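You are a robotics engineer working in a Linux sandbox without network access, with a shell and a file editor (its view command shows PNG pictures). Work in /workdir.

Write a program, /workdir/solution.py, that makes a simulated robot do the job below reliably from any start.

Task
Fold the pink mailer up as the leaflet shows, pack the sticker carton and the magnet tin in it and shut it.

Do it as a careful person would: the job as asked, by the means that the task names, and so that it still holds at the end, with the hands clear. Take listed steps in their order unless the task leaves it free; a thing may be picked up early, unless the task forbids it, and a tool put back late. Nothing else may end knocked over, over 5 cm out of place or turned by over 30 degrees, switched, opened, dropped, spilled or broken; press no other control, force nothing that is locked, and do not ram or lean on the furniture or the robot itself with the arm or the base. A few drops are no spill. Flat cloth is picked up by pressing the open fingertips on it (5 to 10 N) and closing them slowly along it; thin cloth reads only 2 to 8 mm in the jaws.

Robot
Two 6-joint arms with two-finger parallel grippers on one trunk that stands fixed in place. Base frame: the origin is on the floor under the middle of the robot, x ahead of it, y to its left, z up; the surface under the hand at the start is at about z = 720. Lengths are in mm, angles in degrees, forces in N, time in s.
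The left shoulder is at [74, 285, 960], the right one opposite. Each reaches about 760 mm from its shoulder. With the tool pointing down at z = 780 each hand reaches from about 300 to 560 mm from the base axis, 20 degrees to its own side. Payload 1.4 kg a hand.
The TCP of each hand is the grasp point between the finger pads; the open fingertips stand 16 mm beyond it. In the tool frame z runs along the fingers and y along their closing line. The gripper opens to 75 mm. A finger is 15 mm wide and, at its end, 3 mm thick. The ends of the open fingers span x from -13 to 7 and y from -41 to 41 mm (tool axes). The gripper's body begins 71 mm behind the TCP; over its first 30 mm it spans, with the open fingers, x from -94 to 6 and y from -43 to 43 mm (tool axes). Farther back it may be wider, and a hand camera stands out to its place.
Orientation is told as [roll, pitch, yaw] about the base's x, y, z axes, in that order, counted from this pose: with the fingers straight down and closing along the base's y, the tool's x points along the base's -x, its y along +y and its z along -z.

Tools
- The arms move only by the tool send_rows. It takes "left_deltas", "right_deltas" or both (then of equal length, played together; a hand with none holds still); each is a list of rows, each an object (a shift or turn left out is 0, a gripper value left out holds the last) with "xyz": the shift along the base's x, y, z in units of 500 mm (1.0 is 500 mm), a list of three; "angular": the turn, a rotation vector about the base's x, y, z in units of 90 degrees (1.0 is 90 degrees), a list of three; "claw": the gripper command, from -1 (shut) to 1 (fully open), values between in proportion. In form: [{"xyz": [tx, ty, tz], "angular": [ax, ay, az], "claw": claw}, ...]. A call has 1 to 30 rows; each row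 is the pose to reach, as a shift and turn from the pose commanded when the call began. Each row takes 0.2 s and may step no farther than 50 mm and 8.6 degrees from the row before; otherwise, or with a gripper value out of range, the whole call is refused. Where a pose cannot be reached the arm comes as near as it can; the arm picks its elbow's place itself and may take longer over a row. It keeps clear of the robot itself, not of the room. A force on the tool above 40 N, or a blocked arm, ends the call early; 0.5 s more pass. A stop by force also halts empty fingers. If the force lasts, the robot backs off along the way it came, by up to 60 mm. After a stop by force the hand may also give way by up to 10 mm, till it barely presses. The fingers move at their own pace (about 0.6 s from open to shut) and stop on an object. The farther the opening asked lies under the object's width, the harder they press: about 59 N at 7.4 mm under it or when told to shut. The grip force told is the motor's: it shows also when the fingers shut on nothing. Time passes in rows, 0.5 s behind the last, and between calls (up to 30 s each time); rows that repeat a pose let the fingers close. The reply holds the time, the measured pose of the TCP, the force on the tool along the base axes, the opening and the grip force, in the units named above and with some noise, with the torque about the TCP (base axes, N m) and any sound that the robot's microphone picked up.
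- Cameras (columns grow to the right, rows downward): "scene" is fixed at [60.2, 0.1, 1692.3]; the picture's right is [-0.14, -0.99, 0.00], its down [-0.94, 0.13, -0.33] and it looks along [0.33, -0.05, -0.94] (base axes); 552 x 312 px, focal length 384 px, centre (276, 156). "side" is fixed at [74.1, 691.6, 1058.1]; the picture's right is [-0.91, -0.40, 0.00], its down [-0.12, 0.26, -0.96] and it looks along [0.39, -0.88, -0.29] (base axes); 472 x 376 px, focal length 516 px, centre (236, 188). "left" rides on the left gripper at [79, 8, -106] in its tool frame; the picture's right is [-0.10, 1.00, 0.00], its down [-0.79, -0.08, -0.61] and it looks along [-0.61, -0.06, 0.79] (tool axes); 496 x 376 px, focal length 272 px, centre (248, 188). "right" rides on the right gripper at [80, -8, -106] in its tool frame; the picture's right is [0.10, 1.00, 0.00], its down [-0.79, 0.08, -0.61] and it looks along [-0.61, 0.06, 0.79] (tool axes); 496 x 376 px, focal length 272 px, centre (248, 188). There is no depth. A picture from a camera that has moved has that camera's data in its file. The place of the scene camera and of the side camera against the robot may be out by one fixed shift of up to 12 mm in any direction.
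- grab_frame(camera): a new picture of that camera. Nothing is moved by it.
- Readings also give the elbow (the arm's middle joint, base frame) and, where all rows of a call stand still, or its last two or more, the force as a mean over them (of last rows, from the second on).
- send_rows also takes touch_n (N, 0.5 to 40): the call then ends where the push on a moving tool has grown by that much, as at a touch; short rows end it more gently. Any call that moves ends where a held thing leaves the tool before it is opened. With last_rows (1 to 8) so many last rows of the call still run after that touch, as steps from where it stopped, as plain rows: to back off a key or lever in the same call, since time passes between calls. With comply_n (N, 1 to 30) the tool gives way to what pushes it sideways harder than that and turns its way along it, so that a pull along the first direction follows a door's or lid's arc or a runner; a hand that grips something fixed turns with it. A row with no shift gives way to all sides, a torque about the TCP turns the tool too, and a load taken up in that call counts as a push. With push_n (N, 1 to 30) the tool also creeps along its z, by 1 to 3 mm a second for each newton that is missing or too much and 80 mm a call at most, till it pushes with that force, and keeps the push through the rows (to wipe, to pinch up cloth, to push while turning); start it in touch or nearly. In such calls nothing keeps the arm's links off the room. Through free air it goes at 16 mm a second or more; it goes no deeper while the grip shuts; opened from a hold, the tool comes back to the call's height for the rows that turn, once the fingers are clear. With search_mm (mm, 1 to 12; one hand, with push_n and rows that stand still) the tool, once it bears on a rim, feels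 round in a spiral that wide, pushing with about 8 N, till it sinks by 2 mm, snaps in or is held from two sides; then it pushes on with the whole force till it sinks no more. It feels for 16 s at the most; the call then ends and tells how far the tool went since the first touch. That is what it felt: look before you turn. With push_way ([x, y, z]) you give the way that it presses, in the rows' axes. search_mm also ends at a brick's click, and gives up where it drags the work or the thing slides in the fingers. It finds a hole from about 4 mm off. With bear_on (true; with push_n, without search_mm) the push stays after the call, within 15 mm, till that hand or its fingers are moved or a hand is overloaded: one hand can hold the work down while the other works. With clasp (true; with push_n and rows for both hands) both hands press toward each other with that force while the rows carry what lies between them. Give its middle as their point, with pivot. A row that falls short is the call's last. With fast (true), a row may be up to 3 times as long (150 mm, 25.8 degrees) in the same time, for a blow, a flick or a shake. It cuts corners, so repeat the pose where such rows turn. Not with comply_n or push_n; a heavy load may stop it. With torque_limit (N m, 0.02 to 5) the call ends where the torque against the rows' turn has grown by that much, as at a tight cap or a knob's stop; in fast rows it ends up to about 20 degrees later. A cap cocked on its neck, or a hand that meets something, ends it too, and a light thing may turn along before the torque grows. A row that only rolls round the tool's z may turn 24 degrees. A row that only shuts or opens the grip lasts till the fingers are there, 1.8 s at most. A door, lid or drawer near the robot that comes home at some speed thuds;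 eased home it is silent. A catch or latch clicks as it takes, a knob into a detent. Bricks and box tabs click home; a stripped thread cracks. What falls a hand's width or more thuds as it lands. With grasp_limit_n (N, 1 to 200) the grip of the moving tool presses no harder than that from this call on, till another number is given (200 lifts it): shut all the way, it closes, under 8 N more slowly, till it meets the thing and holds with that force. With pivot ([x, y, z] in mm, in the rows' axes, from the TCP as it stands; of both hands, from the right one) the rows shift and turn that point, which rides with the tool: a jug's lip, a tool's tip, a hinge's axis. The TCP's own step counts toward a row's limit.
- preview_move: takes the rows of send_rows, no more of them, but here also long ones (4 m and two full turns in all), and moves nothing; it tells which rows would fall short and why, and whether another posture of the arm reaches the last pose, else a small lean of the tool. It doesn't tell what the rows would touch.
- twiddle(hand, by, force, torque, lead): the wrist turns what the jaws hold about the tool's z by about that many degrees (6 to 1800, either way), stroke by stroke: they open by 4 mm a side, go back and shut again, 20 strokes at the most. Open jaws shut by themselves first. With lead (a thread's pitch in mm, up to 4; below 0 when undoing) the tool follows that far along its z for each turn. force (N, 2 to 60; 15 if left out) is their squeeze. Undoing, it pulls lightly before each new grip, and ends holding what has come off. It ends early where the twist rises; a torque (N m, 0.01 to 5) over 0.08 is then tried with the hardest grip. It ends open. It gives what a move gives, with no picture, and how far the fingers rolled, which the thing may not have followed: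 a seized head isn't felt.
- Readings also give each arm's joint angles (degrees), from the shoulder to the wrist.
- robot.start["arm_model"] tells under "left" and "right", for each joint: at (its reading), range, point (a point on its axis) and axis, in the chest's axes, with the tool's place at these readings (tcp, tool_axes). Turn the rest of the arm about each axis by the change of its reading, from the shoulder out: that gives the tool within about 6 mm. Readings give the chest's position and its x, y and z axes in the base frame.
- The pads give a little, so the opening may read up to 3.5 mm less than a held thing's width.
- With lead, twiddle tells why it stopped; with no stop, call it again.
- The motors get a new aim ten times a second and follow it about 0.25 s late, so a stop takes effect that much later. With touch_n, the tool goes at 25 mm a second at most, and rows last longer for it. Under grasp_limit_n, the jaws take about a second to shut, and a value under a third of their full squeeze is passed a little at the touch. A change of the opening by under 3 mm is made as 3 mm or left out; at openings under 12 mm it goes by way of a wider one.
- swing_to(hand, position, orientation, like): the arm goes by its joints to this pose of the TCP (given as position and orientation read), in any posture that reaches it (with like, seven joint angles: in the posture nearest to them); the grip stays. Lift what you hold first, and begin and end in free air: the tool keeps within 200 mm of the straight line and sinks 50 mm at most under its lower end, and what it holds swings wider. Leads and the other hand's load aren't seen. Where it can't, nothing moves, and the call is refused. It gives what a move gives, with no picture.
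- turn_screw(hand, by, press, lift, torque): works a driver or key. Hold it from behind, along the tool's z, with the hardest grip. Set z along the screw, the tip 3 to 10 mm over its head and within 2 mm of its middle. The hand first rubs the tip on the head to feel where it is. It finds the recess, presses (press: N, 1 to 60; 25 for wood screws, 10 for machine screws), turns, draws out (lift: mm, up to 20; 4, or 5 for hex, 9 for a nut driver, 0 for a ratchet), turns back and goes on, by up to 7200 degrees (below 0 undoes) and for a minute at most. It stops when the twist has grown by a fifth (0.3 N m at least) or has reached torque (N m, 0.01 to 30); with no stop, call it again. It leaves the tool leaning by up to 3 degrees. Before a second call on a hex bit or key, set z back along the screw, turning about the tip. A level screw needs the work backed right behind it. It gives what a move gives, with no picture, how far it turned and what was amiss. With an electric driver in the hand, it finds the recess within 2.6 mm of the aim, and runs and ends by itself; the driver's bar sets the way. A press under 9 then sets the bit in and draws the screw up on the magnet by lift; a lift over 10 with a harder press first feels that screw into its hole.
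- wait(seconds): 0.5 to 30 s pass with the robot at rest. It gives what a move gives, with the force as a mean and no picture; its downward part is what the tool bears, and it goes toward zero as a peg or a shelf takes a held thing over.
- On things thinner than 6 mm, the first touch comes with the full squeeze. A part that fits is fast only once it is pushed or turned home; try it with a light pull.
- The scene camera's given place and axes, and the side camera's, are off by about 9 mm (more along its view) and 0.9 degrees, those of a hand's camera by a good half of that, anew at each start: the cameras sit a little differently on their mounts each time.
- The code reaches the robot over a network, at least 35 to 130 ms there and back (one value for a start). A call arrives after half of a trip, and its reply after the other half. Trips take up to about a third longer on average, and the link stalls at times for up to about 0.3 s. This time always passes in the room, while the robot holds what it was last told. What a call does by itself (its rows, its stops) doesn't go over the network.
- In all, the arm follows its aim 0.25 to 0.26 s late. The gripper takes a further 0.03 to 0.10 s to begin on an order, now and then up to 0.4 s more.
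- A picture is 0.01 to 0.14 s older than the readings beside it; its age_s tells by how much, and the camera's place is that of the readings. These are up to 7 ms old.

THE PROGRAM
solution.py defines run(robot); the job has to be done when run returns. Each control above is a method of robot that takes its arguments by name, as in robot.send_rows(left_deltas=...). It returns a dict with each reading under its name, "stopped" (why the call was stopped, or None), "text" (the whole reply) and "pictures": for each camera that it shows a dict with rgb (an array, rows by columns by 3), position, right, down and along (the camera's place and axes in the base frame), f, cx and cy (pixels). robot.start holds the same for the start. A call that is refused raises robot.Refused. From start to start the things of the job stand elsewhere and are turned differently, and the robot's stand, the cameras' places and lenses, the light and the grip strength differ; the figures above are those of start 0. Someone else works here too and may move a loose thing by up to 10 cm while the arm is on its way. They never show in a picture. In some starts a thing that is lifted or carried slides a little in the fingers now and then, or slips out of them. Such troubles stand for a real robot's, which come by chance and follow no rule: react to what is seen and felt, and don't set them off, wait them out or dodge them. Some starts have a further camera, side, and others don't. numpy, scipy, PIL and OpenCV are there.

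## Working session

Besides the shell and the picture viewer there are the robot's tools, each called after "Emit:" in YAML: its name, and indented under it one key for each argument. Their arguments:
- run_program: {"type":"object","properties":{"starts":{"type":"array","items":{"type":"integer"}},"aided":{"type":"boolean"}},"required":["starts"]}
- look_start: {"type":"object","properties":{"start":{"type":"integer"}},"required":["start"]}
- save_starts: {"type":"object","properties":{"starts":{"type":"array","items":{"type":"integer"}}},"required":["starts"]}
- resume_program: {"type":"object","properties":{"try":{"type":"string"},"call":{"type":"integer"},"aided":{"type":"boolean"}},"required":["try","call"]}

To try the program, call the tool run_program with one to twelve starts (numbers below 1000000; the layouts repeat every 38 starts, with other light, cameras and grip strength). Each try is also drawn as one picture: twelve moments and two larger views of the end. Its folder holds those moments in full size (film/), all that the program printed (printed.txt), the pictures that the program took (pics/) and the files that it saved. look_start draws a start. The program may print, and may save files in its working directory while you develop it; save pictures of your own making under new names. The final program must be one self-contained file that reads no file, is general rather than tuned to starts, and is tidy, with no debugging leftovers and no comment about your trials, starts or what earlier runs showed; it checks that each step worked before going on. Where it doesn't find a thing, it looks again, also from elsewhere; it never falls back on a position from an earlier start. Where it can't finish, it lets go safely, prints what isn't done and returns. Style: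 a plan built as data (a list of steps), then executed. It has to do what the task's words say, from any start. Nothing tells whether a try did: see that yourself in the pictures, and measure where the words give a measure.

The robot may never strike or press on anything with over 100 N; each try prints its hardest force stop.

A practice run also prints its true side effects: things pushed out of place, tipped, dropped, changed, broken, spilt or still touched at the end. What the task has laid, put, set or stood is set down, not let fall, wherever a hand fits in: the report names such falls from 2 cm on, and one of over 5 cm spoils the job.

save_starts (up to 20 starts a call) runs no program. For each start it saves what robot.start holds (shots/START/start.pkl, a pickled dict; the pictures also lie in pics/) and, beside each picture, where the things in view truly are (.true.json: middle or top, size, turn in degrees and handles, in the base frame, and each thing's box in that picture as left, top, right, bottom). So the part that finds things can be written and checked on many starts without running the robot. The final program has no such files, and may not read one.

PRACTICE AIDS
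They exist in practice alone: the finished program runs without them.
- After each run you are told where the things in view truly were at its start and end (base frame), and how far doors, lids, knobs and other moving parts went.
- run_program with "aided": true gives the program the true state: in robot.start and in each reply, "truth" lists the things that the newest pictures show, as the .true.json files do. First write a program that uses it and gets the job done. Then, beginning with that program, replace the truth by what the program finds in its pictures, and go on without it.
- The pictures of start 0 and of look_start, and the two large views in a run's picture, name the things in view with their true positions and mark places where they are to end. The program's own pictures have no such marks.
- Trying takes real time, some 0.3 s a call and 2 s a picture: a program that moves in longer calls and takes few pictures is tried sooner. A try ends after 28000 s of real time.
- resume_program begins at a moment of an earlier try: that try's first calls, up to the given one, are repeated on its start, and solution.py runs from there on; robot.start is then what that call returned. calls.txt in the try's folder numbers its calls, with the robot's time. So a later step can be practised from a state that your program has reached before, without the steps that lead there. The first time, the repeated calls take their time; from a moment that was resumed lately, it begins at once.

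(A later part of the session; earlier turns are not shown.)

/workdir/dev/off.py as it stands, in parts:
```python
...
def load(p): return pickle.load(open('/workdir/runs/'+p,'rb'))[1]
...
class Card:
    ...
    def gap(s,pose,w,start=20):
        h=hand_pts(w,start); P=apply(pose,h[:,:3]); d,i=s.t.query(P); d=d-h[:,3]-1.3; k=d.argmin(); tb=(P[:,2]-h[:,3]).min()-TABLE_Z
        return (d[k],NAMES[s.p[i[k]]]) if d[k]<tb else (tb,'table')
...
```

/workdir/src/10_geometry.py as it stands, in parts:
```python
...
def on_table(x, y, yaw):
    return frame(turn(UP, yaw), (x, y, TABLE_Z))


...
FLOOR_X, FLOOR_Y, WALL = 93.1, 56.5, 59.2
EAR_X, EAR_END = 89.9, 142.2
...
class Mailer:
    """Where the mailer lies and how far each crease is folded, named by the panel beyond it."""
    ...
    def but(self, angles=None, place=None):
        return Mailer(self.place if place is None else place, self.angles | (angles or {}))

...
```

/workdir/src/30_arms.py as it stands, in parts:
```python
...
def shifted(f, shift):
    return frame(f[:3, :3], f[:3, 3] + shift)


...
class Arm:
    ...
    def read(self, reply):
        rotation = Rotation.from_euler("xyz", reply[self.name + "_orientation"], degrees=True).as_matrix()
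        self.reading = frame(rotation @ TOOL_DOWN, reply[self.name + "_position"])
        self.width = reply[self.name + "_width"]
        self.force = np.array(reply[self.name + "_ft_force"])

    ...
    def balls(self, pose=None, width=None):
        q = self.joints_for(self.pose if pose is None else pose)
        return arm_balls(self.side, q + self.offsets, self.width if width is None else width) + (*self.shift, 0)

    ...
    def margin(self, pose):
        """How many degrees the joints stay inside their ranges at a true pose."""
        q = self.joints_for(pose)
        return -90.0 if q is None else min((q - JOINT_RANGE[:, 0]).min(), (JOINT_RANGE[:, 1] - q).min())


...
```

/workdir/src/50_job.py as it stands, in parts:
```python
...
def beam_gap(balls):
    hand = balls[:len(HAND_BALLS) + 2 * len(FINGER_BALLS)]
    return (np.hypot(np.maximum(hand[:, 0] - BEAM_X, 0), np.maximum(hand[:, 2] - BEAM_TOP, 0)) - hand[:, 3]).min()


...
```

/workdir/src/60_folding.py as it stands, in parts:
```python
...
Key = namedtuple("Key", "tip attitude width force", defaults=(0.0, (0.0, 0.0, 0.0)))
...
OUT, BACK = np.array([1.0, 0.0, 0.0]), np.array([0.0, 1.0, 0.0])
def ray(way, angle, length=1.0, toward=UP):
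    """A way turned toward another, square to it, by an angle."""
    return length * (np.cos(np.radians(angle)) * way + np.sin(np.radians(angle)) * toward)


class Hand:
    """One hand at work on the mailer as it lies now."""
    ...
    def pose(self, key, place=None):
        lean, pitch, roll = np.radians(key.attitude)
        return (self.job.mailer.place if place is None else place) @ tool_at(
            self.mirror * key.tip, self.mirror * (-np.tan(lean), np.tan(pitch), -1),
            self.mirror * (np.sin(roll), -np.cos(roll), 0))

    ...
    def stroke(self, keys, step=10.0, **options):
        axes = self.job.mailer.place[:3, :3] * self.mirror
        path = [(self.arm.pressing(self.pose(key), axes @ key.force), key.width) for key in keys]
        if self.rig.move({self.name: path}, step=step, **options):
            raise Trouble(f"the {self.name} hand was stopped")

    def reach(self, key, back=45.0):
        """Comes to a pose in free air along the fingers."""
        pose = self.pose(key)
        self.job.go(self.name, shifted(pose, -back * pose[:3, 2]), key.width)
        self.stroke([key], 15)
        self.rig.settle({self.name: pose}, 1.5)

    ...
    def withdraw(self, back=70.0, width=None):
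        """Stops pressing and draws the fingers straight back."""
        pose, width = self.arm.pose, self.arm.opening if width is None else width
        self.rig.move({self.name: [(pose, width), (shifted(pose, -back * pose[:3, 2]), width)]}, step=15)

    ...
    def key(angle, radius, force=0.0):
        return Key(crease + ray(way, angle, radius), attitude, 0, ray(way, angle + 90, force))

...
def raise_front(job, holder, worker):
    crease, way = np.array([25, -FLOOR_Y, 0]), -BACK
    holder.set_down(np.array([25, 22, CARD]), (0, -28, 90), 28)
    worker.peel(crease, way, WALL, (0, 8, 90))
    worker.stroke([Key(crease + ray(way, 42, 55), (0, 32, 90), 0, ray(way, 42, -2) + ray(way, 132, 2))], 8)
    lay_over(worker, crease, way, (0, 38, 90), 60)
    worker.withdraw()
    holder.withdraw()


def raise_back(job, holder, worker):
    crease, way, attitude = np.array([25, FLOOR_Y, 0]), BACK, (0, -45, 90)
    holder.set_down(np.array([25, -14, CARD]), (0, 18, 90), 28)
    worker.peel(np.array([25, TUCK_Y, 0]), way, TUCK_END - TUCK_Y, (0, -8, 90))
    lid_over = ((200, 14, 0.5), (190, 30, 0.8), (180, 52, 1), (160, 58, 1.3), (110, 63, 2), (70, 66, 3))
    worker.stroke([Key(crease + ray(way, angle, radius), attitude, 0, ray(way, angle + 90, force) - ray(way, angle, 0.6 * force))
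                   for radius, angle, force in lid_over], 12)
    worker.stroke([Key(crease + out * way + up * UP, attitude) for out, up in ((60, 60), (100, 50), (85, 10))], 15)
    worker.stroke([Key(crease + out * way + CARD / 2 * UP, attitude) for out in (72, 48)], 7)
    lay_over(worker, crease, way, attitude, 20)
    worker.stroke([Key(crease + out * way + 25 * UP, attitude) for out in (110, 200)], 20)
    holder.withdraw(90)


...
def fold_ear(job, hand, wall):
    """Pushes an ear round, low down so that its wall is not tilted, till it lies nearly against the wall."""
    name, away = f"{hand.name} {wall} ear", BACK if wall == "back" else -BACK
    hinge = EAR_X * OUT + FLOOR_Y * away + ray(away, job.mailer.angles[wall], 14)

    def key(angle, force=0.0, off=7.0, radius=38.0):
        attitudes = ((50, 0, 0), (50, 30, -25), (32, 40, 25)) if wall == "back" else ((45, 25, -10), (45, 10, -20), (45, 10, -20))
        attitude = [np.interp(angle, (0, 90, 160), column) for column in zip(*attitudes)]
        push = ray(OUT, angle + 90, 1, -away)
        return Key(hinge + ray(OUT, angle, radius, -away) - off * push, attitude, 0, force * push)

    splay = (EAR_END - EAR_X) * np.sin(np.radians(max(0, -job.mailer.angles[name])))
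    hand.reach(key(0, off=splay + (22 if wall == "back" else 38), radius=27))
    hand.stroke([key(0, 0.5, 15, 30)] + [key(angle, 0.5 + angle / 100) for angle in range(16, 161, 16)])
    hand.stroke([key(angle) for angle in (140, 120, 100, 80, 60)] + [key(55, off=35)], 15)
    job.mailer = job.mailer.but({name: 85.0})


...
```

```bash
cd /workdir && for f in dev/harness.py dev/x.py dev/e18.py dev/dry.py dev/b.sh dev/build.sh dev/off.py dev/e11.py dev/e17.py dev/e16.py; do echo "### $f"; cat $f; done
```

```text
### dev/harness.py

# ================================================================ DEV HARNESS
import pickle, os, time, traceback
np.set_printoptions(suppress=True, linewidth=200, precision=1)
class Spy:
    def __init__(s, robot, n=0):
        s._r=robot; s.start=robot.start; s.n=n; s.log=[]; s.Refused=robot.Refused; s.truth=None; s.last=robot.start; s.verbose=False
    def __getattr__(s,name):
        f=getattr(s._r,name)
        def call(**k):
            r=f(**k); s.n+=1
            if 'truth' in r: s.truth=r['truth']
            if 'time_s' in r: s.last=r
            s.log.append((s.n,name,k,r))
            if r.get('stopped'): print('   [%d] stopped: %s'%(s.n,r['stopped']))
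            if 'time_s' in r:
                extra=[l for l in r['text'].split('\n') if not l.startswith(('time_s','left_','right_','chest','left joints','right joints','stopped','stops so far'))]
                if extra: print('   [%d]'%s.n,extra)
            return r
        return call
def truth_angles(spy):
    T={t['name'].replace('pink mailer','').strip():t for t in (spy.truth or [])}
    sh=lambda n:''.join(w[0] for w in n.split())
    m=T.get('')
    return (f"box {m['centre']} yaw {m['yaw']} tilt {m['tilt']} " if m else '')+' '.join(f"{sh(n)}={t['now']:.0f}" for n,t in sorted(T.items()) if 'now' in t)
def _reg():
    import sys,types
    m=types.ModuleType('<run_path>'); m.__dict__.update(globals()); sys.modules['<run_path>']=m
def checkpoint(spy,state,tag):
    _reg()
    rig=state.rig if hasattr(state,'rig') else state['rig']
    r=rig.robot; rig.robot=None
    pickle.dump((spy.n,state),open(f'ck_{spy.n:04d}.pkl','wb')); rig.robot=r
    print(f'== checkpoint {spy.n} {tag} t={spy.last["time_s"]}')
def restore(robot,path):
    _reg()
    n,state=pickle.load(open('/workdir/runs/'+path,'rb')); spy=Spy(robot,n)
    (state.rig if hasattr(state,'rig') else state['rig']).robot=spy
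    return spy,state
def st(rig,box,h,tag=''):
    a=rig.arms[h]; I=inverse(box)
    print(f'[{rig.robot.n}]',tag,h,'tip',apply(I,a.tip),'aim',apply(I,apply(a.aim,TIP)),'F',I[:3,:3]@a.force,'w',a.width)
def snap(rig,tag='',cams=('scene',)):
    for c in cams: rig.robot.grab_frame(camera=c)
    print(f'[{rig.robot.n}]',tag,truth_angles(rig.robot))
def tr(spy):
    T={t['name'].replace('pink mailer','').strip():t for t in (spy.truth or [])}
    sh=lambda n:''.join(w[0] for w in n.split())
    return {sh(n):t['now'] for n,t in T.items() if 'now' in t}
KLOG=[]
_take=Rig.take
_send=Rig.send
def _send2(self,rows,options):
    r=_send(self,rows,options); rep=self.robot.last
    for h,a in self.arms.items(): KLOG.append((h,a.command.copy(),a.reading.copy(),np.array(rep[h+'_ft_force']),np.array(rep[h+'_torque']),np.array(rep[h+'_joint angles']),h in rows))
    job=getattr(self.robot,'__dict__',{}).get('trace')
    if job:
        I=inverse(job.mailer.place); f=lambda v:'('+','.join('%.0f'%x for x in v)+')'
        print('  %d'%self.robot.n,*['%s%s w%.0f F%s'%(h[0],f(apply(I,self.arms[h].tip)),self.arms[h].width,f(I[:3,:3]@self.arms[h].push())) for h in rows],'|',changes(self.robot))
    return r
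_SEEN={}
def changes(spy):
    T={t['name']:t for t in (spy.truth or [])}; now=dict(tr(spy)); out=[]
    m=T.get('pink mailer')
    if m: now.update(x=m['centre'][0],y=m['centre'][1],yaw=m['yaw'],tilt=m['tilt'])
        if abs(v-_SEEN.get(k,0))>=1.5: out.append('%s=%.0f'%(k,v)); _SEEN[k]=v
    return ' '.join(out)
Rig.send=_send2
def spring(a):
    qc=arm_joints(a.side,a.command); q=arm_joints(a.side,a.reading)
    tip=apply(arm_links(a.side,q)[-1],TIP)
    J=np.array([apply(arm_links(a.side,q+.01*s)[-1],TIP)-tip for s in np.eye(6)])/np.radians(.01)
    tau=np.radians(qc-q)*JOINT_STIFFNESS; W=1/np.array([4,5,4,1,.7,.5])
    return np.linalg.lstsq(J*W[:,None],tau*W,rcond=None)[0]
def report(job,fit=None,tag=''):
    m=job.mailer; sh=lambda n:''.join(w[0] for w in n.split()) if ' ' in n else n
    print(f'[{job.rig.robot.n}]',tag,'seen',m.place[:2,3],round(yaw_of(m.place),1),' '.join(f'{sh(n)}={a:.0f}' for n,a in m.angles.items() if a),'' if fit is None else f'share {fit.share():.2f} n {fit.found.sum()}')
    print('     true',' '.join(w for w in truth_angles(job.rig.robot).split() if not w.endswith(('=0','=-0'))))
def overlay(fit,name):
    ims=[]
    for p,c,mk in zip(fit.pictures,fit.cameras,fit.marks):
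        im=cv2.resize((p.rgb*(0.6+0.4*p.free[...,None]))[:,:,::-1].astype(np.uint8),None,fx=2,fy=2,interpolation=cv2.INTER_CUBIC)
        for o in fit.mailer.outlines(): cv2.polylines(im,[np.clip(2*p.project(o,c)+.5,-5e3,5e3).astype(np.int32)],True,(255,80,0),1)
        for px in mk[2]: cv2.circle(im,tuple((2*px+.5).astype(int).tolist()),1,(0,255,0),-1)
        u,v=np.clip(2*p.project(apply(fit.mailer.place,(0,20,40)),c),(300,300),np.array(im.shape[1::-1])-300).astype(int)
        ims.append(im[v-300:v+300,u-300:u+300])
    cv2.imwrite(name+'.png',np.hstack(ims))
def nz(spy): return ' '.join(w for w in truth_angles(spy).split() if not w.endswith(('=0','=-0')))
### dev/x.py
def true_state(job):
    t=tr(job.rig.robot); M={'fw':'front','bw':'back','l':'lid','tf':'tuck'}
    for s in ('left','right'): M.update({s[0]+k:s+' '+v for k,v in dict(fe='front ear',be='back ear',ow='outer',wt='top',iw='inner',lw='wing').items()})
    job.mailer=job.mailer.but({M[k]:v for k,v in t.items() if k in M})
def pinch_turn(job,hand,goal):
    m=job.mailer; fw=m.angles['front']
    k=Key(np.array([45,-FLOOR_Y,0])+ray(-BACK,fw,38),(12,90-fw,90),40)
    hand.reach(k,50); hand.rig.move({hand.name:[(hand.arm.aim,0.5)]},hold=3)
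    hand.rig.move({hand.name:[shifted(hand.pose(k,between(m.place,goal,s)),2*UP) for s in np.linspace(0,1,9)[1:]]},step=15,swing=6)
    job.mailer=m.but(place=goal); hand.rig.move({hand.name:[(hand.arm.aim,40)]},hold=2); hand.withdraw(60)
def look(job,tag,cams=('scene','left','right')):
    spy=job.rig.robot; t=spy.__dict__.get('trace'); spy.trace=None
    for h in HANDS:
        if h in cams: job.watch(h)
    for c in cams[::-1]: spy.grab_frame(camera=c); true_state(job)
    fit=job.track(cams); report(job,fit,tag); checkpoint(spy,job,tag); spy.trace=t; return fit
def quiet(spy,f,*a):
    t=spy.__dict__.get('trace'); spy.trace=None; f(*a); spy.trace=t
_settle=Rig.settle
def _qs(self,*a,**k):
    t=self.robot.__dict__.get('trace'); self.robot.trace=None; _settle(self,*a,**k); self.robot.trace=t
Rig.settle=_qs
_go=Job.go
def _qg(self,*a,**k):
    t=self.rig.robot.__dict__.get('trace'); self.rig.robot.trace=None; _go(self,*a,**k); self.rig.robot.trace=t
Job.go=_qg
### dev/e18.py
def run(robot):
    spy,job=restore(robot,'025_start19/ck_0071.pkl'); rig=job.rig; snap(rig); spy.trace=job
    L,R=Hand(job,'left',-1),Hand(job,'right',-1)
    raise_front(job,L,R); look(job,'front')
    raise_back(job,R,L); look(job,'back')
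    job.go('right',PARKED['right']); quiet(spy,pinch_turn,job,L,on_table(410,0,-90)); look(job,'turned')
    L,R=Hand(job,'left'),Hand(job,'right')
    for w,h in ((R,L),(L,R)):
        quiet(spy,hold_floor,h); fold_ear(job,w,'back'); fold_ear(job,w,'front'); w.withdraw(); h.withdraw(); look(job,'ears')
### dev/dry.py
"""kinematic dry run of solution.py (resumed experiments): catches crashes, reach and row limits"""
import sys,types,pickle,io,contextlib,os,traceback
os.makedirs('/tmp/dry',exist_ok=True); os.chdir('/tmp/dry')
m=types.ModuleType('<run_path>'); sys.modules['<run_path>']=m; exec(compile(open('/workdir/solution.py').read(),'solution.py','exec'),m.__dict__); g=m.__dict__
import numpy as np; R=g['Rotation']
class Refused(Exception): pass
class Mock:
    Refused=Refused
    def __init__(s): s.start=pickle.load(open('/workdir/shots/19/start.pkl','rb')); s.job=None; s.t=0; s.low=99
    def reply(s):
        r={'time_s':s.t,'stopped':None,'text':''}
        for h in g['HANDS']:
            T=s.P[h]; r[h+'_position']=T[:3,3]; r[h+'_orientation']=R.from_matrix(T[:3,:3]@g['TOOL_DOWN'].T).as_euler('xyz',degrees=True)
            r[h+'_width']=s.W[h]; r[h+'_ft_force']=[0,0,0]; r[h+'_torque']=[0,0,0]; r[h+'_grip_force']=0; r[h+'_joint angles']=[0]*7
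        return r
    def send_rows(s,**k):
        for h in g['HANDS']:
            T0=last=s.P[h]
            for row in k.get(h+'_deltas',[]):
                T=g['frame'](R.from_rotvec(np.array(row['angular'])*90,degrees=True).as_matrix()@T0[:3,:3],T0[:3,3]+500*np.array(row['xyz']))
                d,a=g['apart'](last,T)
                if d>50 or a>8.6: raise Refused(f'step {d:.0f} {a:.1f}')
                last=T; s.W[h]=(row['claw']+1)*37.5
            s.P[h]=last
            a=s.job.arms[h]; B=a.balls(a.as_true(last),s.W[h])
            if g['beam_gap'](B)<0: print('!! beam',h,g['beam_gap'](B),file=sys.stderr)
        A=[a.balls(a.as_true(s.P[h]),s.W[h]) for h,a in s.job.arms.items()]
        if g['gap'](*A)<3: print('!! hands close %.0f'%g['gap'](*A),'call',s.job.rig.robot.n,file=sys.stderr)
        s.t+=.2*len(k.get('left_deltas') or k.get('right_deltas'))+.5
        return s.reply()
    def grab_frame(s,camera): return {'pictures':{camera:s.start['pictures'].get(camera,s.start['pictures']['scene'])}}
    def wait(s,seconds): return s.reply()
mock=Mock(); _r=g['restore']
def restore(robot,path):
    spy,job=_r(robot,path); mock.job=job; mock.P={h:a.command.copy() for h,a in job.arms.items()}; mock.W={h:a.width for h,a in job.arms.items()}; return spy,job
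g['restore']=restore
def track(self,cameras=("scene","left","right"),*a,**k):
    for h in g['HANDS']:
        if h in cameras: self.watch(h)
g['Job'].track=track; g['overlay']=lambda *a:None; g['checkpoint']=lambda *a:None
out=io.StringIO()
try:
    with contextlib.redirect_stdout(out): g['run'](mock)
    print('dry ok t=%.0f'%mock.t,[l for l in out.getvalue().split('\n') if 'tight' in l])
except Exception: print(out.getvalue()[-300:]); print(traceback.format_exc()[-900:])
### dev/b.sh
#!/bin/bash
cd /workdir && dev/build.sh dev/$1.py && python3 dev/dry.py
### dev/build.sh
#!/bin/bash
# build.sh [experiment file]: dev build ; no argument: final build
cd /workdir
if [ -n "$1" ]; then cat src/*.py dev/harness.py dev/x.py $1 > solution.py; else cat src/*.py > solution.py; fi
python3 -c "import ast;ast.parse(open('solution.py').read())"
### dev/off.py
import glob,sys,types,pickle
src=''.join(open(f).read() for f in sorted(glob.glob('/workdir/src/*.py')))
m=types.ModuleType('<run_path>'); exec(src,m.__dict__); sys.modules['<run_path>']=m; globals().update({k:v for k,v in m.__dict__.items() if not k.startswith('__')})
np.set_printoptions(suppress=True,linewidth=200,precision=1)
def load(p): return pickle.load(open('/workdir/runs/'+p,'rb'))[1]
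def hand_pts(w,start=20):
    P=[]
    for z in np.arange(16-start,-61,-6.):
        x0,x1,t=[np.interp(-z,-FINGER[:,0],FINGER[:,k]) for k in (1,2,3)]
        for x in np.linspace(x0,x1,max(2,int((x1-x0)/10))):
            for s in (-1,1): P+=[(x,s*(w/2+t),z,0),(x,s*w/2,z,0)]
    for z in (-62,-71):
        for x in np.linspace(-94,6,9): P+=[(x,s*y,z,0) for s in(-1,1) for y in (0,20,43)]
    return np.vstack([P,HAND_BALLS])
def fine_card(mailer,skip=()):
    g=np.array([(x,y,CARD/2) for x in np.arange(-216,217,5.) for y in np.arange(-114,280,5.)]); p=panel_at(g[:,:2]).astype(int)-1
    g=np.vstack([g,RIM_POINT+CARD/2*UP]); p=np.concatenate([p,RIM_PANEL]); k=(p>=0)&~np.isin(p,[NAMES.index(n) for n in skip])
    return placed(np.array(list(mailer.frames().values())),p[k],g[k]),p[k]
from scipy.spatial import cKDTree
class Card:
    def __init__(s,mailer,skip=()): pts,s.p=fine_card(mailer,skip); s.t=cKDTree(pts)
    def gap(s,pose,w,start=20):
        h=hand_pts(w,start); P=apply(pose,h[:,:3]); d,i=s.t.query(P); d=d-h[:,3]-1.3; k=d.argmin(); tb=(P[:,2]-h[:,3]).min()-TABLE_Z
        return (d[k],NAMES[s.p[i[k]]]) if d[k]<tb else (tb,'table')
def box_tool(place,s,tip,lean,pitch,roll=0):
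    t=np.tan(np.radians([lean,pitch])); r=np.radians(roll)
    return place@tool_at(np.array(tip)*(s,1,1),(-s*t[0],t[1],-1),np.array([s*np.sin(r),-np.cos(r),0]))
### dev/e11.py
def lean_pose(arm,tip):
    best=None
    out=unit([tip[0]-60,tip[1]-300*arm.side,0])
    for o in range(0,36,5):
        T=tool_at(tip,-UP+np.tan(np.radians(o))*out+np.array([0,-.2*arm.side,0]),np.array([-1,.5*arm.side,0]))
        sc=min(arm.margin(T),18)-o*.05
        if best is None or sc>best[0]: best=(sc,T)
    return best[1]
def drag(job,goal):
    rig=job.rig; box=job.mailer.place
    mid=between(box,goal,.5); pts={}
    for h,a in rig.arms.items():
        for d in range(190,60,-10):
            p=apply(inverse(mid),mid[:3,3]+(0,d*a.side,0))+(0,15,0)
            if all(panel_at(p[:2]+o)>0 for o in np.array([(0,0),(14,0),(-14,0),(0,14),(0,-14)])): break
        pts[h]=p
    P=lambda h,s: lean_pose(rig.arms[h],apply(between(box,goal,s),pts[h]))
    ends={h:(P(h,0),P(h,1)) for h in HANDS}
    Q=lambda h,s: shifted(between(*ends[h],s),apply(between(box,goal,s),pts[h])-apply(between(*ends[h],s),TIP))
    for h in HANDS: job.go(h,shifted(Q(h,0),(0,0,50)),0)
    rig.move({h:[shifted(Q(h,0),(0,0,14))] for h in HANDS})
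    rig.move({h:[a.pressing(Q(h,0),(0,0,-6))] for h,a in rig.arms.items()},step=7)
    rig.move({h:[a.pressing(Q(h,s),(0,0,-6)) for s in np.linspace(0,1,7)[1:]] for h,a in rig.arms.items()},step=12)
    err={h:(apply(goal,pts[h])-a.tip)*[1,1,0] for h,a in rig.arms.items()}
    rig.move({h:[shifted(a.aim,err[h])] for h,a in rig.arms.items()},step=10)
    rig.move({h:[a.pose,shifted(a.pose,(0,0,50))] for h,a in rig.arms.items()})
    job.mailer=job.mailer.but(place=goal); print('drag',pts,yaw_of(goal))
    report(job,job.track(('scene',)))
def start(robot):
    spy=Spy(robot); job=Job(spy); rig=job.rig
    for h in HANDS: job.go(h,PARKED[h])
    p=rig.look('scene'); g=Fit([p],search_mailer(p,Mailer(on_table(400,-50,0)),330,np.arange(0,360,5),6),radii=(5,3,2)).mailer
    job.mailer=calibrate(rig,g); report(job)
    checkpoint(spy,job,'cal'); return spy,job
def run(robot):
    spy,job=start(robot); rig=job.rig
    for k in range(5):
        e=-yaw_of(job.mailer.place)
        if abs(e)<3: break
        drag(job,on_table(420,-20,-e+np.clip(e*1.15,-50,50)))
    fit=job.track(); report(job,fit); overlay(fit,'o1'); box=job.mailer.place
    checkpoint(spy,job,'yaw0')
    r=rig.arms['right']; I=inverse(box); R=box[:3,:3]
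    def F(a,z,t,w,X=-35):
        c=np.array([0,-np.cos(np.radians(t)),np.sin(np.radians(t))]); p=np.array([0,-np.sin(np.radians(t)),-np.cos(np.radians(t))])
        return box@tool_at(np.array([X,-56.5+a,z])+c*w/2,p,np.array([-1.,0,0]))
    def s(tag=''):
        T=I@r.pose; y=T[:3,1]*np.sign(T[1,1]); m=apply(T,TIP)
        print(tag,'A',(m+y*r.width/2)[1:],'B',(m-y*r.width/2)[1:],'w',r.width,'g',spy.last['right_grip_force'],'F',(I[:3,:3]@spring(r))[1:],'fw',tr(spy).get('fw'),truth_angles(spy)[:32])
    job.go('left',PARKED['left'])
    job.go('right',F(11,50,-2,75),75); rig.move({'right':[F(11,12,-2,75)]}); rig.settle({'right':F(11,12,-2,75)}); spy.grab_frame(camera='scene')
    rig.move({'right':[F(11,-3,-2,75),r.pressing(F(11,0,-2,75),(0,0,-12))]},step=6); s('down')
    rig.move({'right':[(r.pressing(F(11,0,-2,70),(0,0,-12)),0)]},hold=4,grasp_limit_n=10); s('shut')
    w=r.width
    for t in (-2,4,8,12,16,24,32,40):
        rig.move({'right':[(r.pressing(F(9,0,t,w),(0,0,-22)),0)]},step=6,swing=4); s(t)
    spy.grab_frame(camera='side');spy.grab_frame(camera='scene')
    rig.move({'right':[(r.pressing(F(9,0,40,w),(0,0,-8)),75)]},hold=2); s('open')
    rig.move({'right':[(F(9,40,40,w),75)]},hold=2,grasp_limit_n=200); s('up')
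### dev/e17.py
def run(robot):
    spy,job=restore(robot,'033_start19/ck_0270.pkl'); rig=job.rig; h='right'; snap(rig); P=job.mailer.place; true_state(job); spy.trace=job
    nudge(job,h,'back'); nudge(job,h,'front')
    k=cupkey((125,110),52,74); job.go(h,box_tool(P,1,k[0],*k[1]),74)
    def play(ks):
      for k in ks:
        print('   ->',np.round(k[0]),round(k[1][0]),round(k[2]),end=''); keys(job,h,[k],10); print('      grip',spy.last['right_grip_force'])
    play([cupkey((100,90),52,74),cup3(78,85,40,22,(-1,0,-1),3),cup3(84,110,40,20,(0,0,-1.5)),cup3(87,130,40,20,(0,0,-2),0,1),cup3(88,145,40,20,(0,0,-2),0,2)])
    checkpoint(spy,job,'half'); spy.grab_frame(camera='right'); spy.grab_frame(camera='scene')
    play([cup3(89,160,40,20,(0,0,-2),0,3),cup3(90,170,40,20,(0,0,-2),0,3),cupkey((87,18),-12,6,(0,0,-2))])
    checkpoint(spy,job,'squeezed')
    keys(job,h,[cupkey((75,22),0,30)]*2); keys(job,h,[cupkey((75,90),0,30)],20)
    spy.trace=None; job.watch(h); snap(rig,'',('right','scene')); checkpoint(spy,job,'rolled')
### dev/e16.py
def run(robot):
    spy,job=restore(robot,'031_start19/ck_0224.pkl'); rig=job.rig; job.mailer=job.mailer.but({'right front ear':90}); h='right'
    job.go('right',PARKED['right']); job.go('left',PARKED['left']); snap(rig)
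    hold_floor(job,'left'); spy.trace=job; P=job.mailer.place
    press(job,h,box_tool(P,1,(228,0,0),8,0),5)
    o=(8,0,0)
    keys(job,h,[((219.5,0,0),o,0,(-3,0,-5)),((219.5,0,0),o,0,(-6,0,-5))],7)
    keys(job,h,[((219.5,0,0),o,0,(-5,0,0))],7)
    for a in (5,10,18,28): keys(job,h,[((156,0,0)+pol(a,63.5),o,0,pol(a,-4.5)+pol(a+90,.7))],7)
    spy.grab_frame(camera='side'); snap(rig); checkpoint(spy,job,'lifted')
```

View /workdir/start0/pics/000_scene.png

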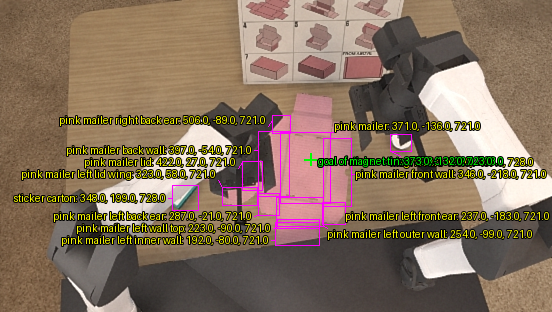

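```bash
cd /workdir && python3 - <<'E'
import re
s=open('src/60_folding.py').read()
s=s.replace('''    worker.withdraw()
    holder.withdraw()


def raise_back''','''    job.mailer = job.mailer.but({"front": 85.0, "left front ear": -38.0, "right front ear": -38.0})
    worker.withdraw()
    holder.withdraw()


def raise_back''')
s=s.replace('''    holder.withdraw(90)
''','''    job.mailer = job.mailer.but({"back": 85.0, "lid": -35.0})
    holder.withdraw(90)
''')
open('src/60_folding.py','w').write(s)
s=open('dev/harness.py').read()
s=s.replace("if extra: print","if any(extra): print")
open('dev/harness.py','w').write(s)
E
dev/b.sh e18
```

```text
dry ok t=175 []!! beam right -28.0
!! beam right -27.816287885376454
!! beam left -28.0
!! beam left -27.816287885376056
```

```bash
cd /workdir && sed -i "s|print('!! beam',h,g\['beam_gap'\](B),file=sys.stderr)|print('!! beam',h,round(g['beam_gap'](B)),[f.name+':'+str(f.lineno) for f in traceback.extract_stack() if 'solution' in f.filename][1:4],file=sys.stderr)|" dev/dry.py && dev/b.sh e18
```

```text
dry ok t=175 []!! beam right -28 ['fold_ear:1031', 'reach:952', '_qg:1158']
!! beam right -28 ['fold_ear:1031', 'reach:953', 'stroke:946']
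!! beam left -28 ['fold_ear:1031', 'reach:952', '_qg:1158']
!! beam left -28 ['fold_ear:1031', 'reach:953', 'stroke:946']
```

```bash
cd /workdir && cat > /tmp/a.py <<'E'
exec(open('/workdir/dev/off.py').read())
job=load('030_start19/ck_0186.pkl'); P=on_table(410,0,-90)
base=Mailer(P,{'front':82,'back':80,'lid':-35})
cards={e:Card(base.but({'right front ear':e})) for e in (-50,-38,-20)}
job.mailer=base; H=Hand(job,'right'); a=H.arm
for att in ((45,25,-10),(45,10,0),(45,15,30),(40,10,60),(35,10,90),(50,10,20)):
  for off in (45,55):
    k=Key(np.array([89.9+27,-58.5-off,14]),att); T=H.pose(k); B=shifted(T,-45*T[:3,2])
    print(att,off,[ '%.0f %s'%cards[e].gap(T,0,0) for e in cards],'beam %.0f %.0f'%(beam_gap(a.balls(T,0)),beam_gap(a.balls(B,0))),'m %.0f'%a.margin(T))
E
python3 /tmp/a.py
```

```text
(45, 25, -10) 45 ['1 right front ear', '0 right front ear', '5 right front ear'] beam -3 -17 m 22
(45, 25, -10) 55 ['3 right front ear', '5 right front ear', '11 table'] beam -13 -27 m 20
(45, 10, 0) 45 ['2 right front ear', '1 right front ear', '1 right front ear'] beam 17 12 m 34
(45, 10, 0) 55 ['-0 right front ear', '1 right front ear', '6 right front ear'] beam 7 2 m 32
(45, 15, 30) 45 ['1 right front ear', '0 right front ear', '1 right front ear'] beam 17 9 m 29
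(45, 15, 30) 55 ['-1 right front ear', '2 right front ear', '8 right front ear'] beam 7 -1 m 27
(40, 10, 60) 45 ['2 right front ear', '0 right front ear', '8 right front ear'] beam 55 49 m 31
(40, 10, 60) 55 ['2 right front ear', '8 right front ear', '10 table'] beam 45 39 m 28
(35, 10, 90) 45 ['1 right front ear', '7 right front ear', '10 table'] beam 70 75 m 26
(35, 10, 90) 55 ['10 right front ear', '10 table', '10 table'] beam 61 65 m 24
(50, 10, 20) 45 ['0 right front ear', '1 right front ear', '1 right front ear'] beam 21 16 m 34
(50, 10, 20) 55 ['0 right front ear', '0 right front ear', '6 right front ear'] beam 11 6 m 32
```

```bash
cd /workdir && cat > /tmp/a.py <<'E'
exec(open('/workdir/dev/off.py').read())
job=load('030_start19/ck_0186.pkl'); P=on_table(410,0,-90)
base=Mailer(P,{'front':82,'back':80,'lid':-35,'right back ear':85})
job.mailer=base; H=Hand(job,'right'); a=H.arm
away=-BACK; hinge=EAR_X*OUT+FLOOR_Y*away+ray(away,82,14)
for ang in (0,45,90,125,160):
  c=Card(base.but({'right front ear':ang})); push=ray(OUT,ang+90,1,-away); tip=hinge+ray(OUT,ang,38,-away)-7*push
  print('ang',ang)
  for roll in (-60,-20,20,60,90):
    res=[]
    for lean in (0,10,20,30,40,50):
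      for pitch in (-40,-30,-20,-10,0,10,20,30):
        T=H.pose(Key(tip,(lean,pitch,roll)))
        if a.margin(T)<8 or beam_gap(a.balls(T,0))<10: continue
        g=c.gap(T,0,14); res.append((round(g[0],1),lean,pitch,g[1][-9:]))
    print('  ',roll,sorted(res)[::-1][:4])
E
python3 /tmp/a.py | sed 's/np.float64//g'
```

```text
ang 0
   -60 [((5.0), 40, 20, 'front ear'), ((4.4), 40, 30, 'front ear'), ((3.5), 40, 10, 'front ear'), ((3.3), 30, 30, 'front ear')]
   -20 [((6.8), 50, 0, 'front ear'), ((5.4), 40, 0, 'front ear'), ((4.9), 50, 10, 'front ear'), ((4.4), 30, 0, 'front ear')]
   20 [((6.5), 50, -10, 'front ear'), ((6.2), 40, -10, 'front ear'), ((4.8), 50, -20, 'front ear'), ((4.3), 30, -10, 'front ear')]
   60 [((4.1), 50, -20, 'front ear'), ((2.9), 50, -30, 'front ear'), ((2.4), 40, -20, 'front ear'), ((1.7), 50, -40, 'front ear')]
   90 [((7.2), 0, 30, 'front ear'), ((7.0), 10, 30, 'front ear'), ((6.4), 20, 30, 'front ear'), ((5.8), 30, 30, 'front ear')]
ang 45
   -60 [((11.4), 40, 30, 'front ear'), ((10.3), 40, 20, 'front ear'), ((9.4), 30, 30, 'front ear'), ((8.9), 40, 10, 'front ear')]
   -20 [((8.6), 50, 30, 'front ear'), ((7.3), 40, 30, 'front ear'), ((6.9), 50, 20, 'front ear'), ((6.0), 30, 30, 'front ear')]
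   20 [((5.2), 50, -30, 'front ear'), ((4.8), 50, -40, 'ight wing'), ((4.3), 50, -20, 'front ear'), ((4.0), 40, -30, 'ight wing')]
   60 [((3.6), 50, -40, 'front ear'), ((3.4), 50, -30, 'front ear'), ((3.4), 0, -10, 'front ear'), ((3.3), 50, -20, 'front ear')]
   90 [((7.7), 50, 30, 'front ear'), ((5.9), 50, 20, 'front ear'), ((5.1), 40, 30, 'front ear'), ((3.5), 50, -40, 'front ear')]
ang 90
   -60 [((9.2), 40, 10, 'front ear'), ((8.6), 40, 20, 'front ear'), ((8.5), 40, 0, 'table'), ((8.2), 40, 30, 'front ear')]
   -20 [((13.0), 50, 0, 'front ear'), ((12.6), 50, 10, 'front ear'), ((12.1), 50, 20, 'front ear'), ((11.2), 50, 30, 'front ear')]
   20 [((13.3), 50, 20, 'front ear'), ((12.5), 50, 10, 'front ear'), ((12.4), 50, 30, 'front ear'), ((11.7), 50, 0, 'front ear')]
   60 [((6.7), 50, 10, 'front ear'), ((6.3), 50, 0, 'front ear'), ((5.9), 50, 20, 'table'), ((4.5), 50, -10, 'ight wing')]
   90 [((5.6), 50, 10, 'front ear'), ((5.2), 50, 0, 'table'), ((5.1), 50, -10, 'front ear'), ((4.7), 50, -20, 'front ear')]
ang 125
   -60 [((8.0), 30, -10, 'front ear'), ((7.4), 40, 10, 'front ear'), ((6.6), 30, 0, 'front ear'), ((6.5), 40, 0, 'ght inner')]
   -20 [((6.9), 50, 20, 'front ear'), ((5.6), 50, 30, 'front ear'), ((5.4), 50, 10, ' back ear'), ((4.8), 40, 20, 'front ear')]
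   20 [((7.2), 50, 20, 'front ear'), ((5.6), 40, 20, 'front ear'), ((5.5), 50, 10, ' back ear'), ((5.3), 50, 30, 'front ear')]
   60 [((10.6), 50, 10, 'front ear'), ((8.3), 40, 0, 'front ear'), ((6.7), 40, 10, 'front ear'), ((5.9), 50, 20, 'table')]
   90 [((5.9), 50, -10, 'ght inner'), ((5.1), 50, 0, 'front ear'), ((4.7), 50, -20, ' back ear'), ((4.6), 40, -20, ' back ear')]
ang 160
   -60 [((5.3), 30, -10, 'front ear'), ((4.6), 20, -10, 'front ear'), ((3.8), 10, -10, 'front ear'), ((3.4), 30, 0, 'front ear')]
   -20 [((3.9), 40, 0, ' back ear'), ((3.0), 10, 0, 'front ear'), ((2.8), 20, 0, 'front ear'), ((2.5), 50, 10, 'front ear')]
   20 [((3.2), 50, 0, ' back ear'), ((3.2), 30, 0, 'front ear'), ((2.4), 20, 0, 'front ear'), ((2.2), 50, 10, 'front ear')]
   60 [((6.5), 20, -20, 'lid'), ((6.1), 40, -10, 'front ear'), ((5.8), 10, -10, 'front ear'), ((5.7), 30, -10, 'front ear')]
   90 [((6.7), 40, -20, ' back ear'), ((6.5), 40, -10, 'front ear'), ((6.4), 30, -20, ' back ear'), ((6.4), 20, -20, 'front ear')]
```

```bash
cd /workdir && python3 - <<'E'
s=open('src/60_folding.py').read()
old=s[s.index('    splay = '):s.index('    hand.stroke([key(0, 0.5, 15, 30)]')]
new='''    splay = (EAR_END - EAR_X) * np.sin(np.radians(max(0, -job.mailer.angles[name])))
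    outside = key(0, off=splay + 25, radius=27)
    hand.reach(outside if wall == "back" else outside._replace(attitude=(38, 10, 80)))
'''
s=s.replace(old,new)
s=s.replace('((45, 25, -10), (45, 10, -20), (45, 10, -20))','((45, 15, 20), (45, 10, -20), (45, 10, -20))')
open('src/60_folding.py','w').write(s)
E
dev/b.sh e18
```

```text
dry ok t=180 []
```

Emit:
resume_program:
  try: "025_start19"
  call: 71
  aided: true

```text
start 19: the program crashed; ended at 204 s after 50 calls; force stops 0; side effects: none; picture: runs/037_start19/film.png
truly, at the start (base frame, mm): pink mailer middle [436.0, -38.0, 721.0], turned -84.0 degrees; sticker carton middle [576.0, 327.0, 728.0], turned -65.0 degrees; pink mailer inside top [440.0, -37.0, 723.0], turned -84.0 degrees; magnet tin middle [585.0, -243.0, 728.0], turned -157.0 degrees; pink mailer left front ear middle [339.0, 67.0, 721.0], turned to -0.0 degrees (shut 90.0, open 0.0); pink mailer left inner wall middle [415.0, 149.0, 721.0], turned to 0.0 degrees (shut 90.0, open 0.0); pink mailer left wall top middle [418.0, 117.0, 721.0], turned to 0.0 degrees (shut 90.0, open 0.0); pink mailer left outer wall middle [422.0, 85.0, 721.0], turned to -0.0 degrees (shut 90.0, open 0.0); pink mailer front wall middle [351.0, -47.0, 721.0], turned to -0.0 degrees (shut 90.0, open 0.0); pink mailer left back ear middle [507.0, 86.0, 721.0], turned to 0.0 degrees (shut 90.0, open 0.0); pink mailer back wall middle [521.0, -28.0, 721.0], turned to -0.0 degrees (shut 90.0, open 0.0); pink mailer left lid wing middle [594.0, 85.0, 721.0], turned to 0.0 degrees (shut 90.0, open 0.0); pink mailer right front ear middle [365.0, -161.0, 721.0], turned to 0.0 degrees (shut 90.0, open 0.0); pink mailer right outer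 wall middle [450.0, -160.0, 721.0], turned to -0.0 degrees (shut 90.0, open 0.0); pink mailer right inner wall middle [457.0, -225.0, 721.0], turned to 0.0 degrees (shut 90.0, open 0.0); pink mailer lid middle [605.0, -19.0, 721.0], turned to 0.0 degrees (shut 90.0, open 0.0)
truly, at the end (base frame, mm): pink mailer middle [427.0, -14.0, 722.0], turned -4.0 degrees; sticker carton middle [576.0, 327.0, 728.0], turned -65.0 degrees; pink mailer inside top [427.0, -10.0, 723.0], turned -4.0 degrees; magnet tin middle [585.0, -243.0, 728.0], turned -157.0 degrees; pink mailer left lid wing middle [336.0, 165.0, 722.0], turned to 0.0 degrees (shut 90.0, open 0.0); pink mailer left back ear middle [319.0, 79.0, 722.0], turned to 0.0 degrees (shut 90.0, open 0.0); pink mailer lid middle [440.0, 156.0, 722.0], turned to -0.2 degrees (shut 90.0, open 0.0); pink mailer back wall middle [433.0, 72.0, 722.0], turned to 0.1 degrees (shut 90.0, open 0.0); pink mailer tuck flap middle [446.0, 237.0, 722.0], turned to 1.0 degrees (shut 90.0, open 0.0); pink mailer left outer wall middle [304.0, -5.0, 721.0], turned to -0.0 degrees (shut 90.0, open 0.0); pink mailer left wall top middle [272.0, -2.0, 721.0], turned to 0.1 degrees (shut 90.0, open 0.0); pink mailer left inner wall middle [239.0, 0.0, 722.0], turned to 0.0 degrees (shut 90.0, open 0.0); pink mailer right lid wing middle [543.0, 149.0, 722.0], turned to 0.0 degrees (shut 90.0, open 0.0); pink mailer right back ear middle [548.0, 62.0, 722.0], turned to 0.0 degrees (shut 90.0, open 0.0); pink mailer left front ear middle [306.0, -90.0, 722.0], turned to 0.0 degrees (shut 90.0, open 0.0); pink mailer front wall middle [421.0, -99.0, 722.0], turned to 0.9 degrees (shut 90.0, open 0.0)
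truly, parts that move: pink mailer left front ear turns from 90 (shut) to 0 (open) degrees: -0 at the start, -0 to -0 on the way, 0 at the end; pink mailer left inner wall turns from 90 (shut) to 0 (open) degrees: 0 at the start, 0 to 0 on the way, 0 at the end; pink mailer left wall top turns from 90 (shut) to 0 (open) degrees: 0 at the start, 0 to 0.1 on the way, 0.1 at the end; pink mailer left outer wall turns from 90 (shut) to 0 (open) degrees: -0 at the start, -0 to -0 on the way, -0 at the end; pink mailer front wall turns from 90 (shut) to 0 (open) degrees: -0 at the start, -0 to 0.9 on the way, 0.9 at the end; pink mailer left back ear turns from 90 (shut) to 0 (open) degrees: 0 at the start, 0 to 0 on the way, 0 at the end; pink mailer back wall turns from 90 (shut) to 0 (open) degrees: -0 at the start, -0 to 3.3 on the way, 0.1 at the end; pink mailer left lid wing turns from 90 (shut) to 0 (open) degrees: 0 at the start, -0.2 to 0 on the way, 0 at the end
9,28,-6) w0 F(-0,1,-25) | 
  78 r(-23,-127,13) w0 F(-0,0,-2) | 
  80 r(-26,-129,-3) w0 F(-0,0,-4) | 
  81 r(-21,-92,27) w0 F(-0,0,2) | 
  82 r(-23,-85,42) w0 F(-0,-1,1) | 
  83 r(-37,-22,-2) w0 F(0,6,-18) | 
  84 r(-24,-118,40) w0 F(-0,-1,1) | 
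  85 r(-25,-161,92) w0 F(-0,-1,2) | 
  86 l(-29,57,55) w0 F(0,0,0) | 
[94] front seen [426.  -13.6] -3.6 front=1 lt=-0 share 0.87 n 818
     true box [427.0, -14.0, 722.0] yaw -4.0 tilt 0 fw=1
== checkpoint 94 front t=145.5
  96 r(-25,-16,14) w0 F(0,1,-1) | 
  98 r(-28,-19,-3) w0 F(-0,-0,-26) | 
  100 l(-23,289,14) w0 F(-0,-0,-2) | 
  102 l(-27,289,-5) w0 F(-0,0,-2) | 
  103 l(-27,276,20) w0 F(0,-4,1) | bw=3 l=4
  104 l(-26,74,71) w0 F(-0,-0,-0) | bw=0 l=-0
  105 l(-24,142,11) w0 F(-0,-0,-0) | 
  106 l(-24,105,3) w0 F(-0,0,-0) | 
  107 l(-38,20,-2) w0 F(0,-5,-14) | 
  108 l(-39,20,-3) w0 F(0,-5,-17) | 
  109 l(-28,119,40) w0 F(0,-0,0) | 
  110 l(-25,256,27) w0 F(-0,-0,-0) | 
  111 r(-29,-44,78) w0 F(0,-1,2) | 
[120] back seen [426.  -14.3] -3.6 front=1 back=0 lid=0 tuck=0 lt=0 share 0.87 n 821
     true box [427.0, -14.0, 722.0] yaw -4.0 tilt 0 fw=1 tf=1
== checkpoint 120 back t=200.9
Traceback (most recent call last):
  File "solution.py", line 1166, in run
    job.go('right',PARKED['right']); quiet(spy,pinch_turn,job,L,on_table(410,0,-90)); look(job,'turned')
                                     ~~~~~^^^^^^^^^^^^^^^^^^^^^^^^^^^^^^^^^^^^^^^^^^
  File "solution.py", line 1152, in quiet
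    t=spy.__dict__.get('trace'); spy.trace=None; f(*a); spy.trace=t
                                                 ~^^^^
  File "solution.py", line 1142, in pinch_turn
    hand.reach(k,50); hand.rig.move({hand.name:[(hand.arm.aim,0.5)]},hold=3)
    ~~~~~~~~~~^^^^^^
  File "solution.py", line 952, in reach
    self.job.go(self.name, shifted(pose, -back * pose[:3, 2]), key.width)
    ~~~~~~~~~~~^^^^^^^^^^^^^^^^^^^^^^^^^^^^^^^^^^^^^^^^^^^^^^^^^^^^^^^^^^
  File "solution.py", line 1159, in _qg
    t=self.rig.robot.__dict__.get('trace'); self.rig.robot.trace=None; _go(self,*a,**k); self.rig.robot.trace=t
                                                                       ~~~^^^^^^^^^^^^^
  File "solution.py", line 874, in go
    raise Trouble(f"the {hand} hand cannot reach")
<run_path>.Trouble: the left hand cannot reach
```

```bash
cd /workdir && head -16 runs/037_start19/printed.txt
```

```text
[72]  box [427.0, -14.0, 722.0] yaw -4.0 tilt 0 bw=-0 fw=0 lbe=0 lfe=0 liw=0 llw=0 low=-0 lwt=0 l=0 rfe=0 rlw=0 tf=0
  74 l(-27,22,16) w0 F(0,-0,-1) | x=427 y=-14 yaw=-4
  76 l(-29,28,-6) w0 F(-0,1,-25) | 
  78 r(-23,-127,13) w0 F(-0,0,-2) | 
  80 r(-26,-129,-3) w0 F(-0,0,-4) | 
  81 r(-21,-92,27) w0 F(-0,0,2) | 
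  82 r(-23,-85,42) w0 F(-0,-1,1) | 
  83 r(-37,-22,-2) w0 F(0,6,-18) | 
  84 r(-24,-118,40) w0 F(-0,-1,1) | 
  85 r(-25,-161,92) w0 F(-0,-1,2) | 
  86 l(-29,57,55) w0 F(0,0,0) | 
[94] front seen [426.  -13.6] -3.6 front=1 lt=-0 share 0.87 n 818
     true box [427.0, -14.0, 722.0] yaw -4.0 tilt 0 fw=1
== checkpoint 94 front t=145.5
  96 r(-25,-16,14) w0 F(0,1,-1) | 
  98 r(-28,-19,-3) w0 F(-0,-0,-26) | 
```

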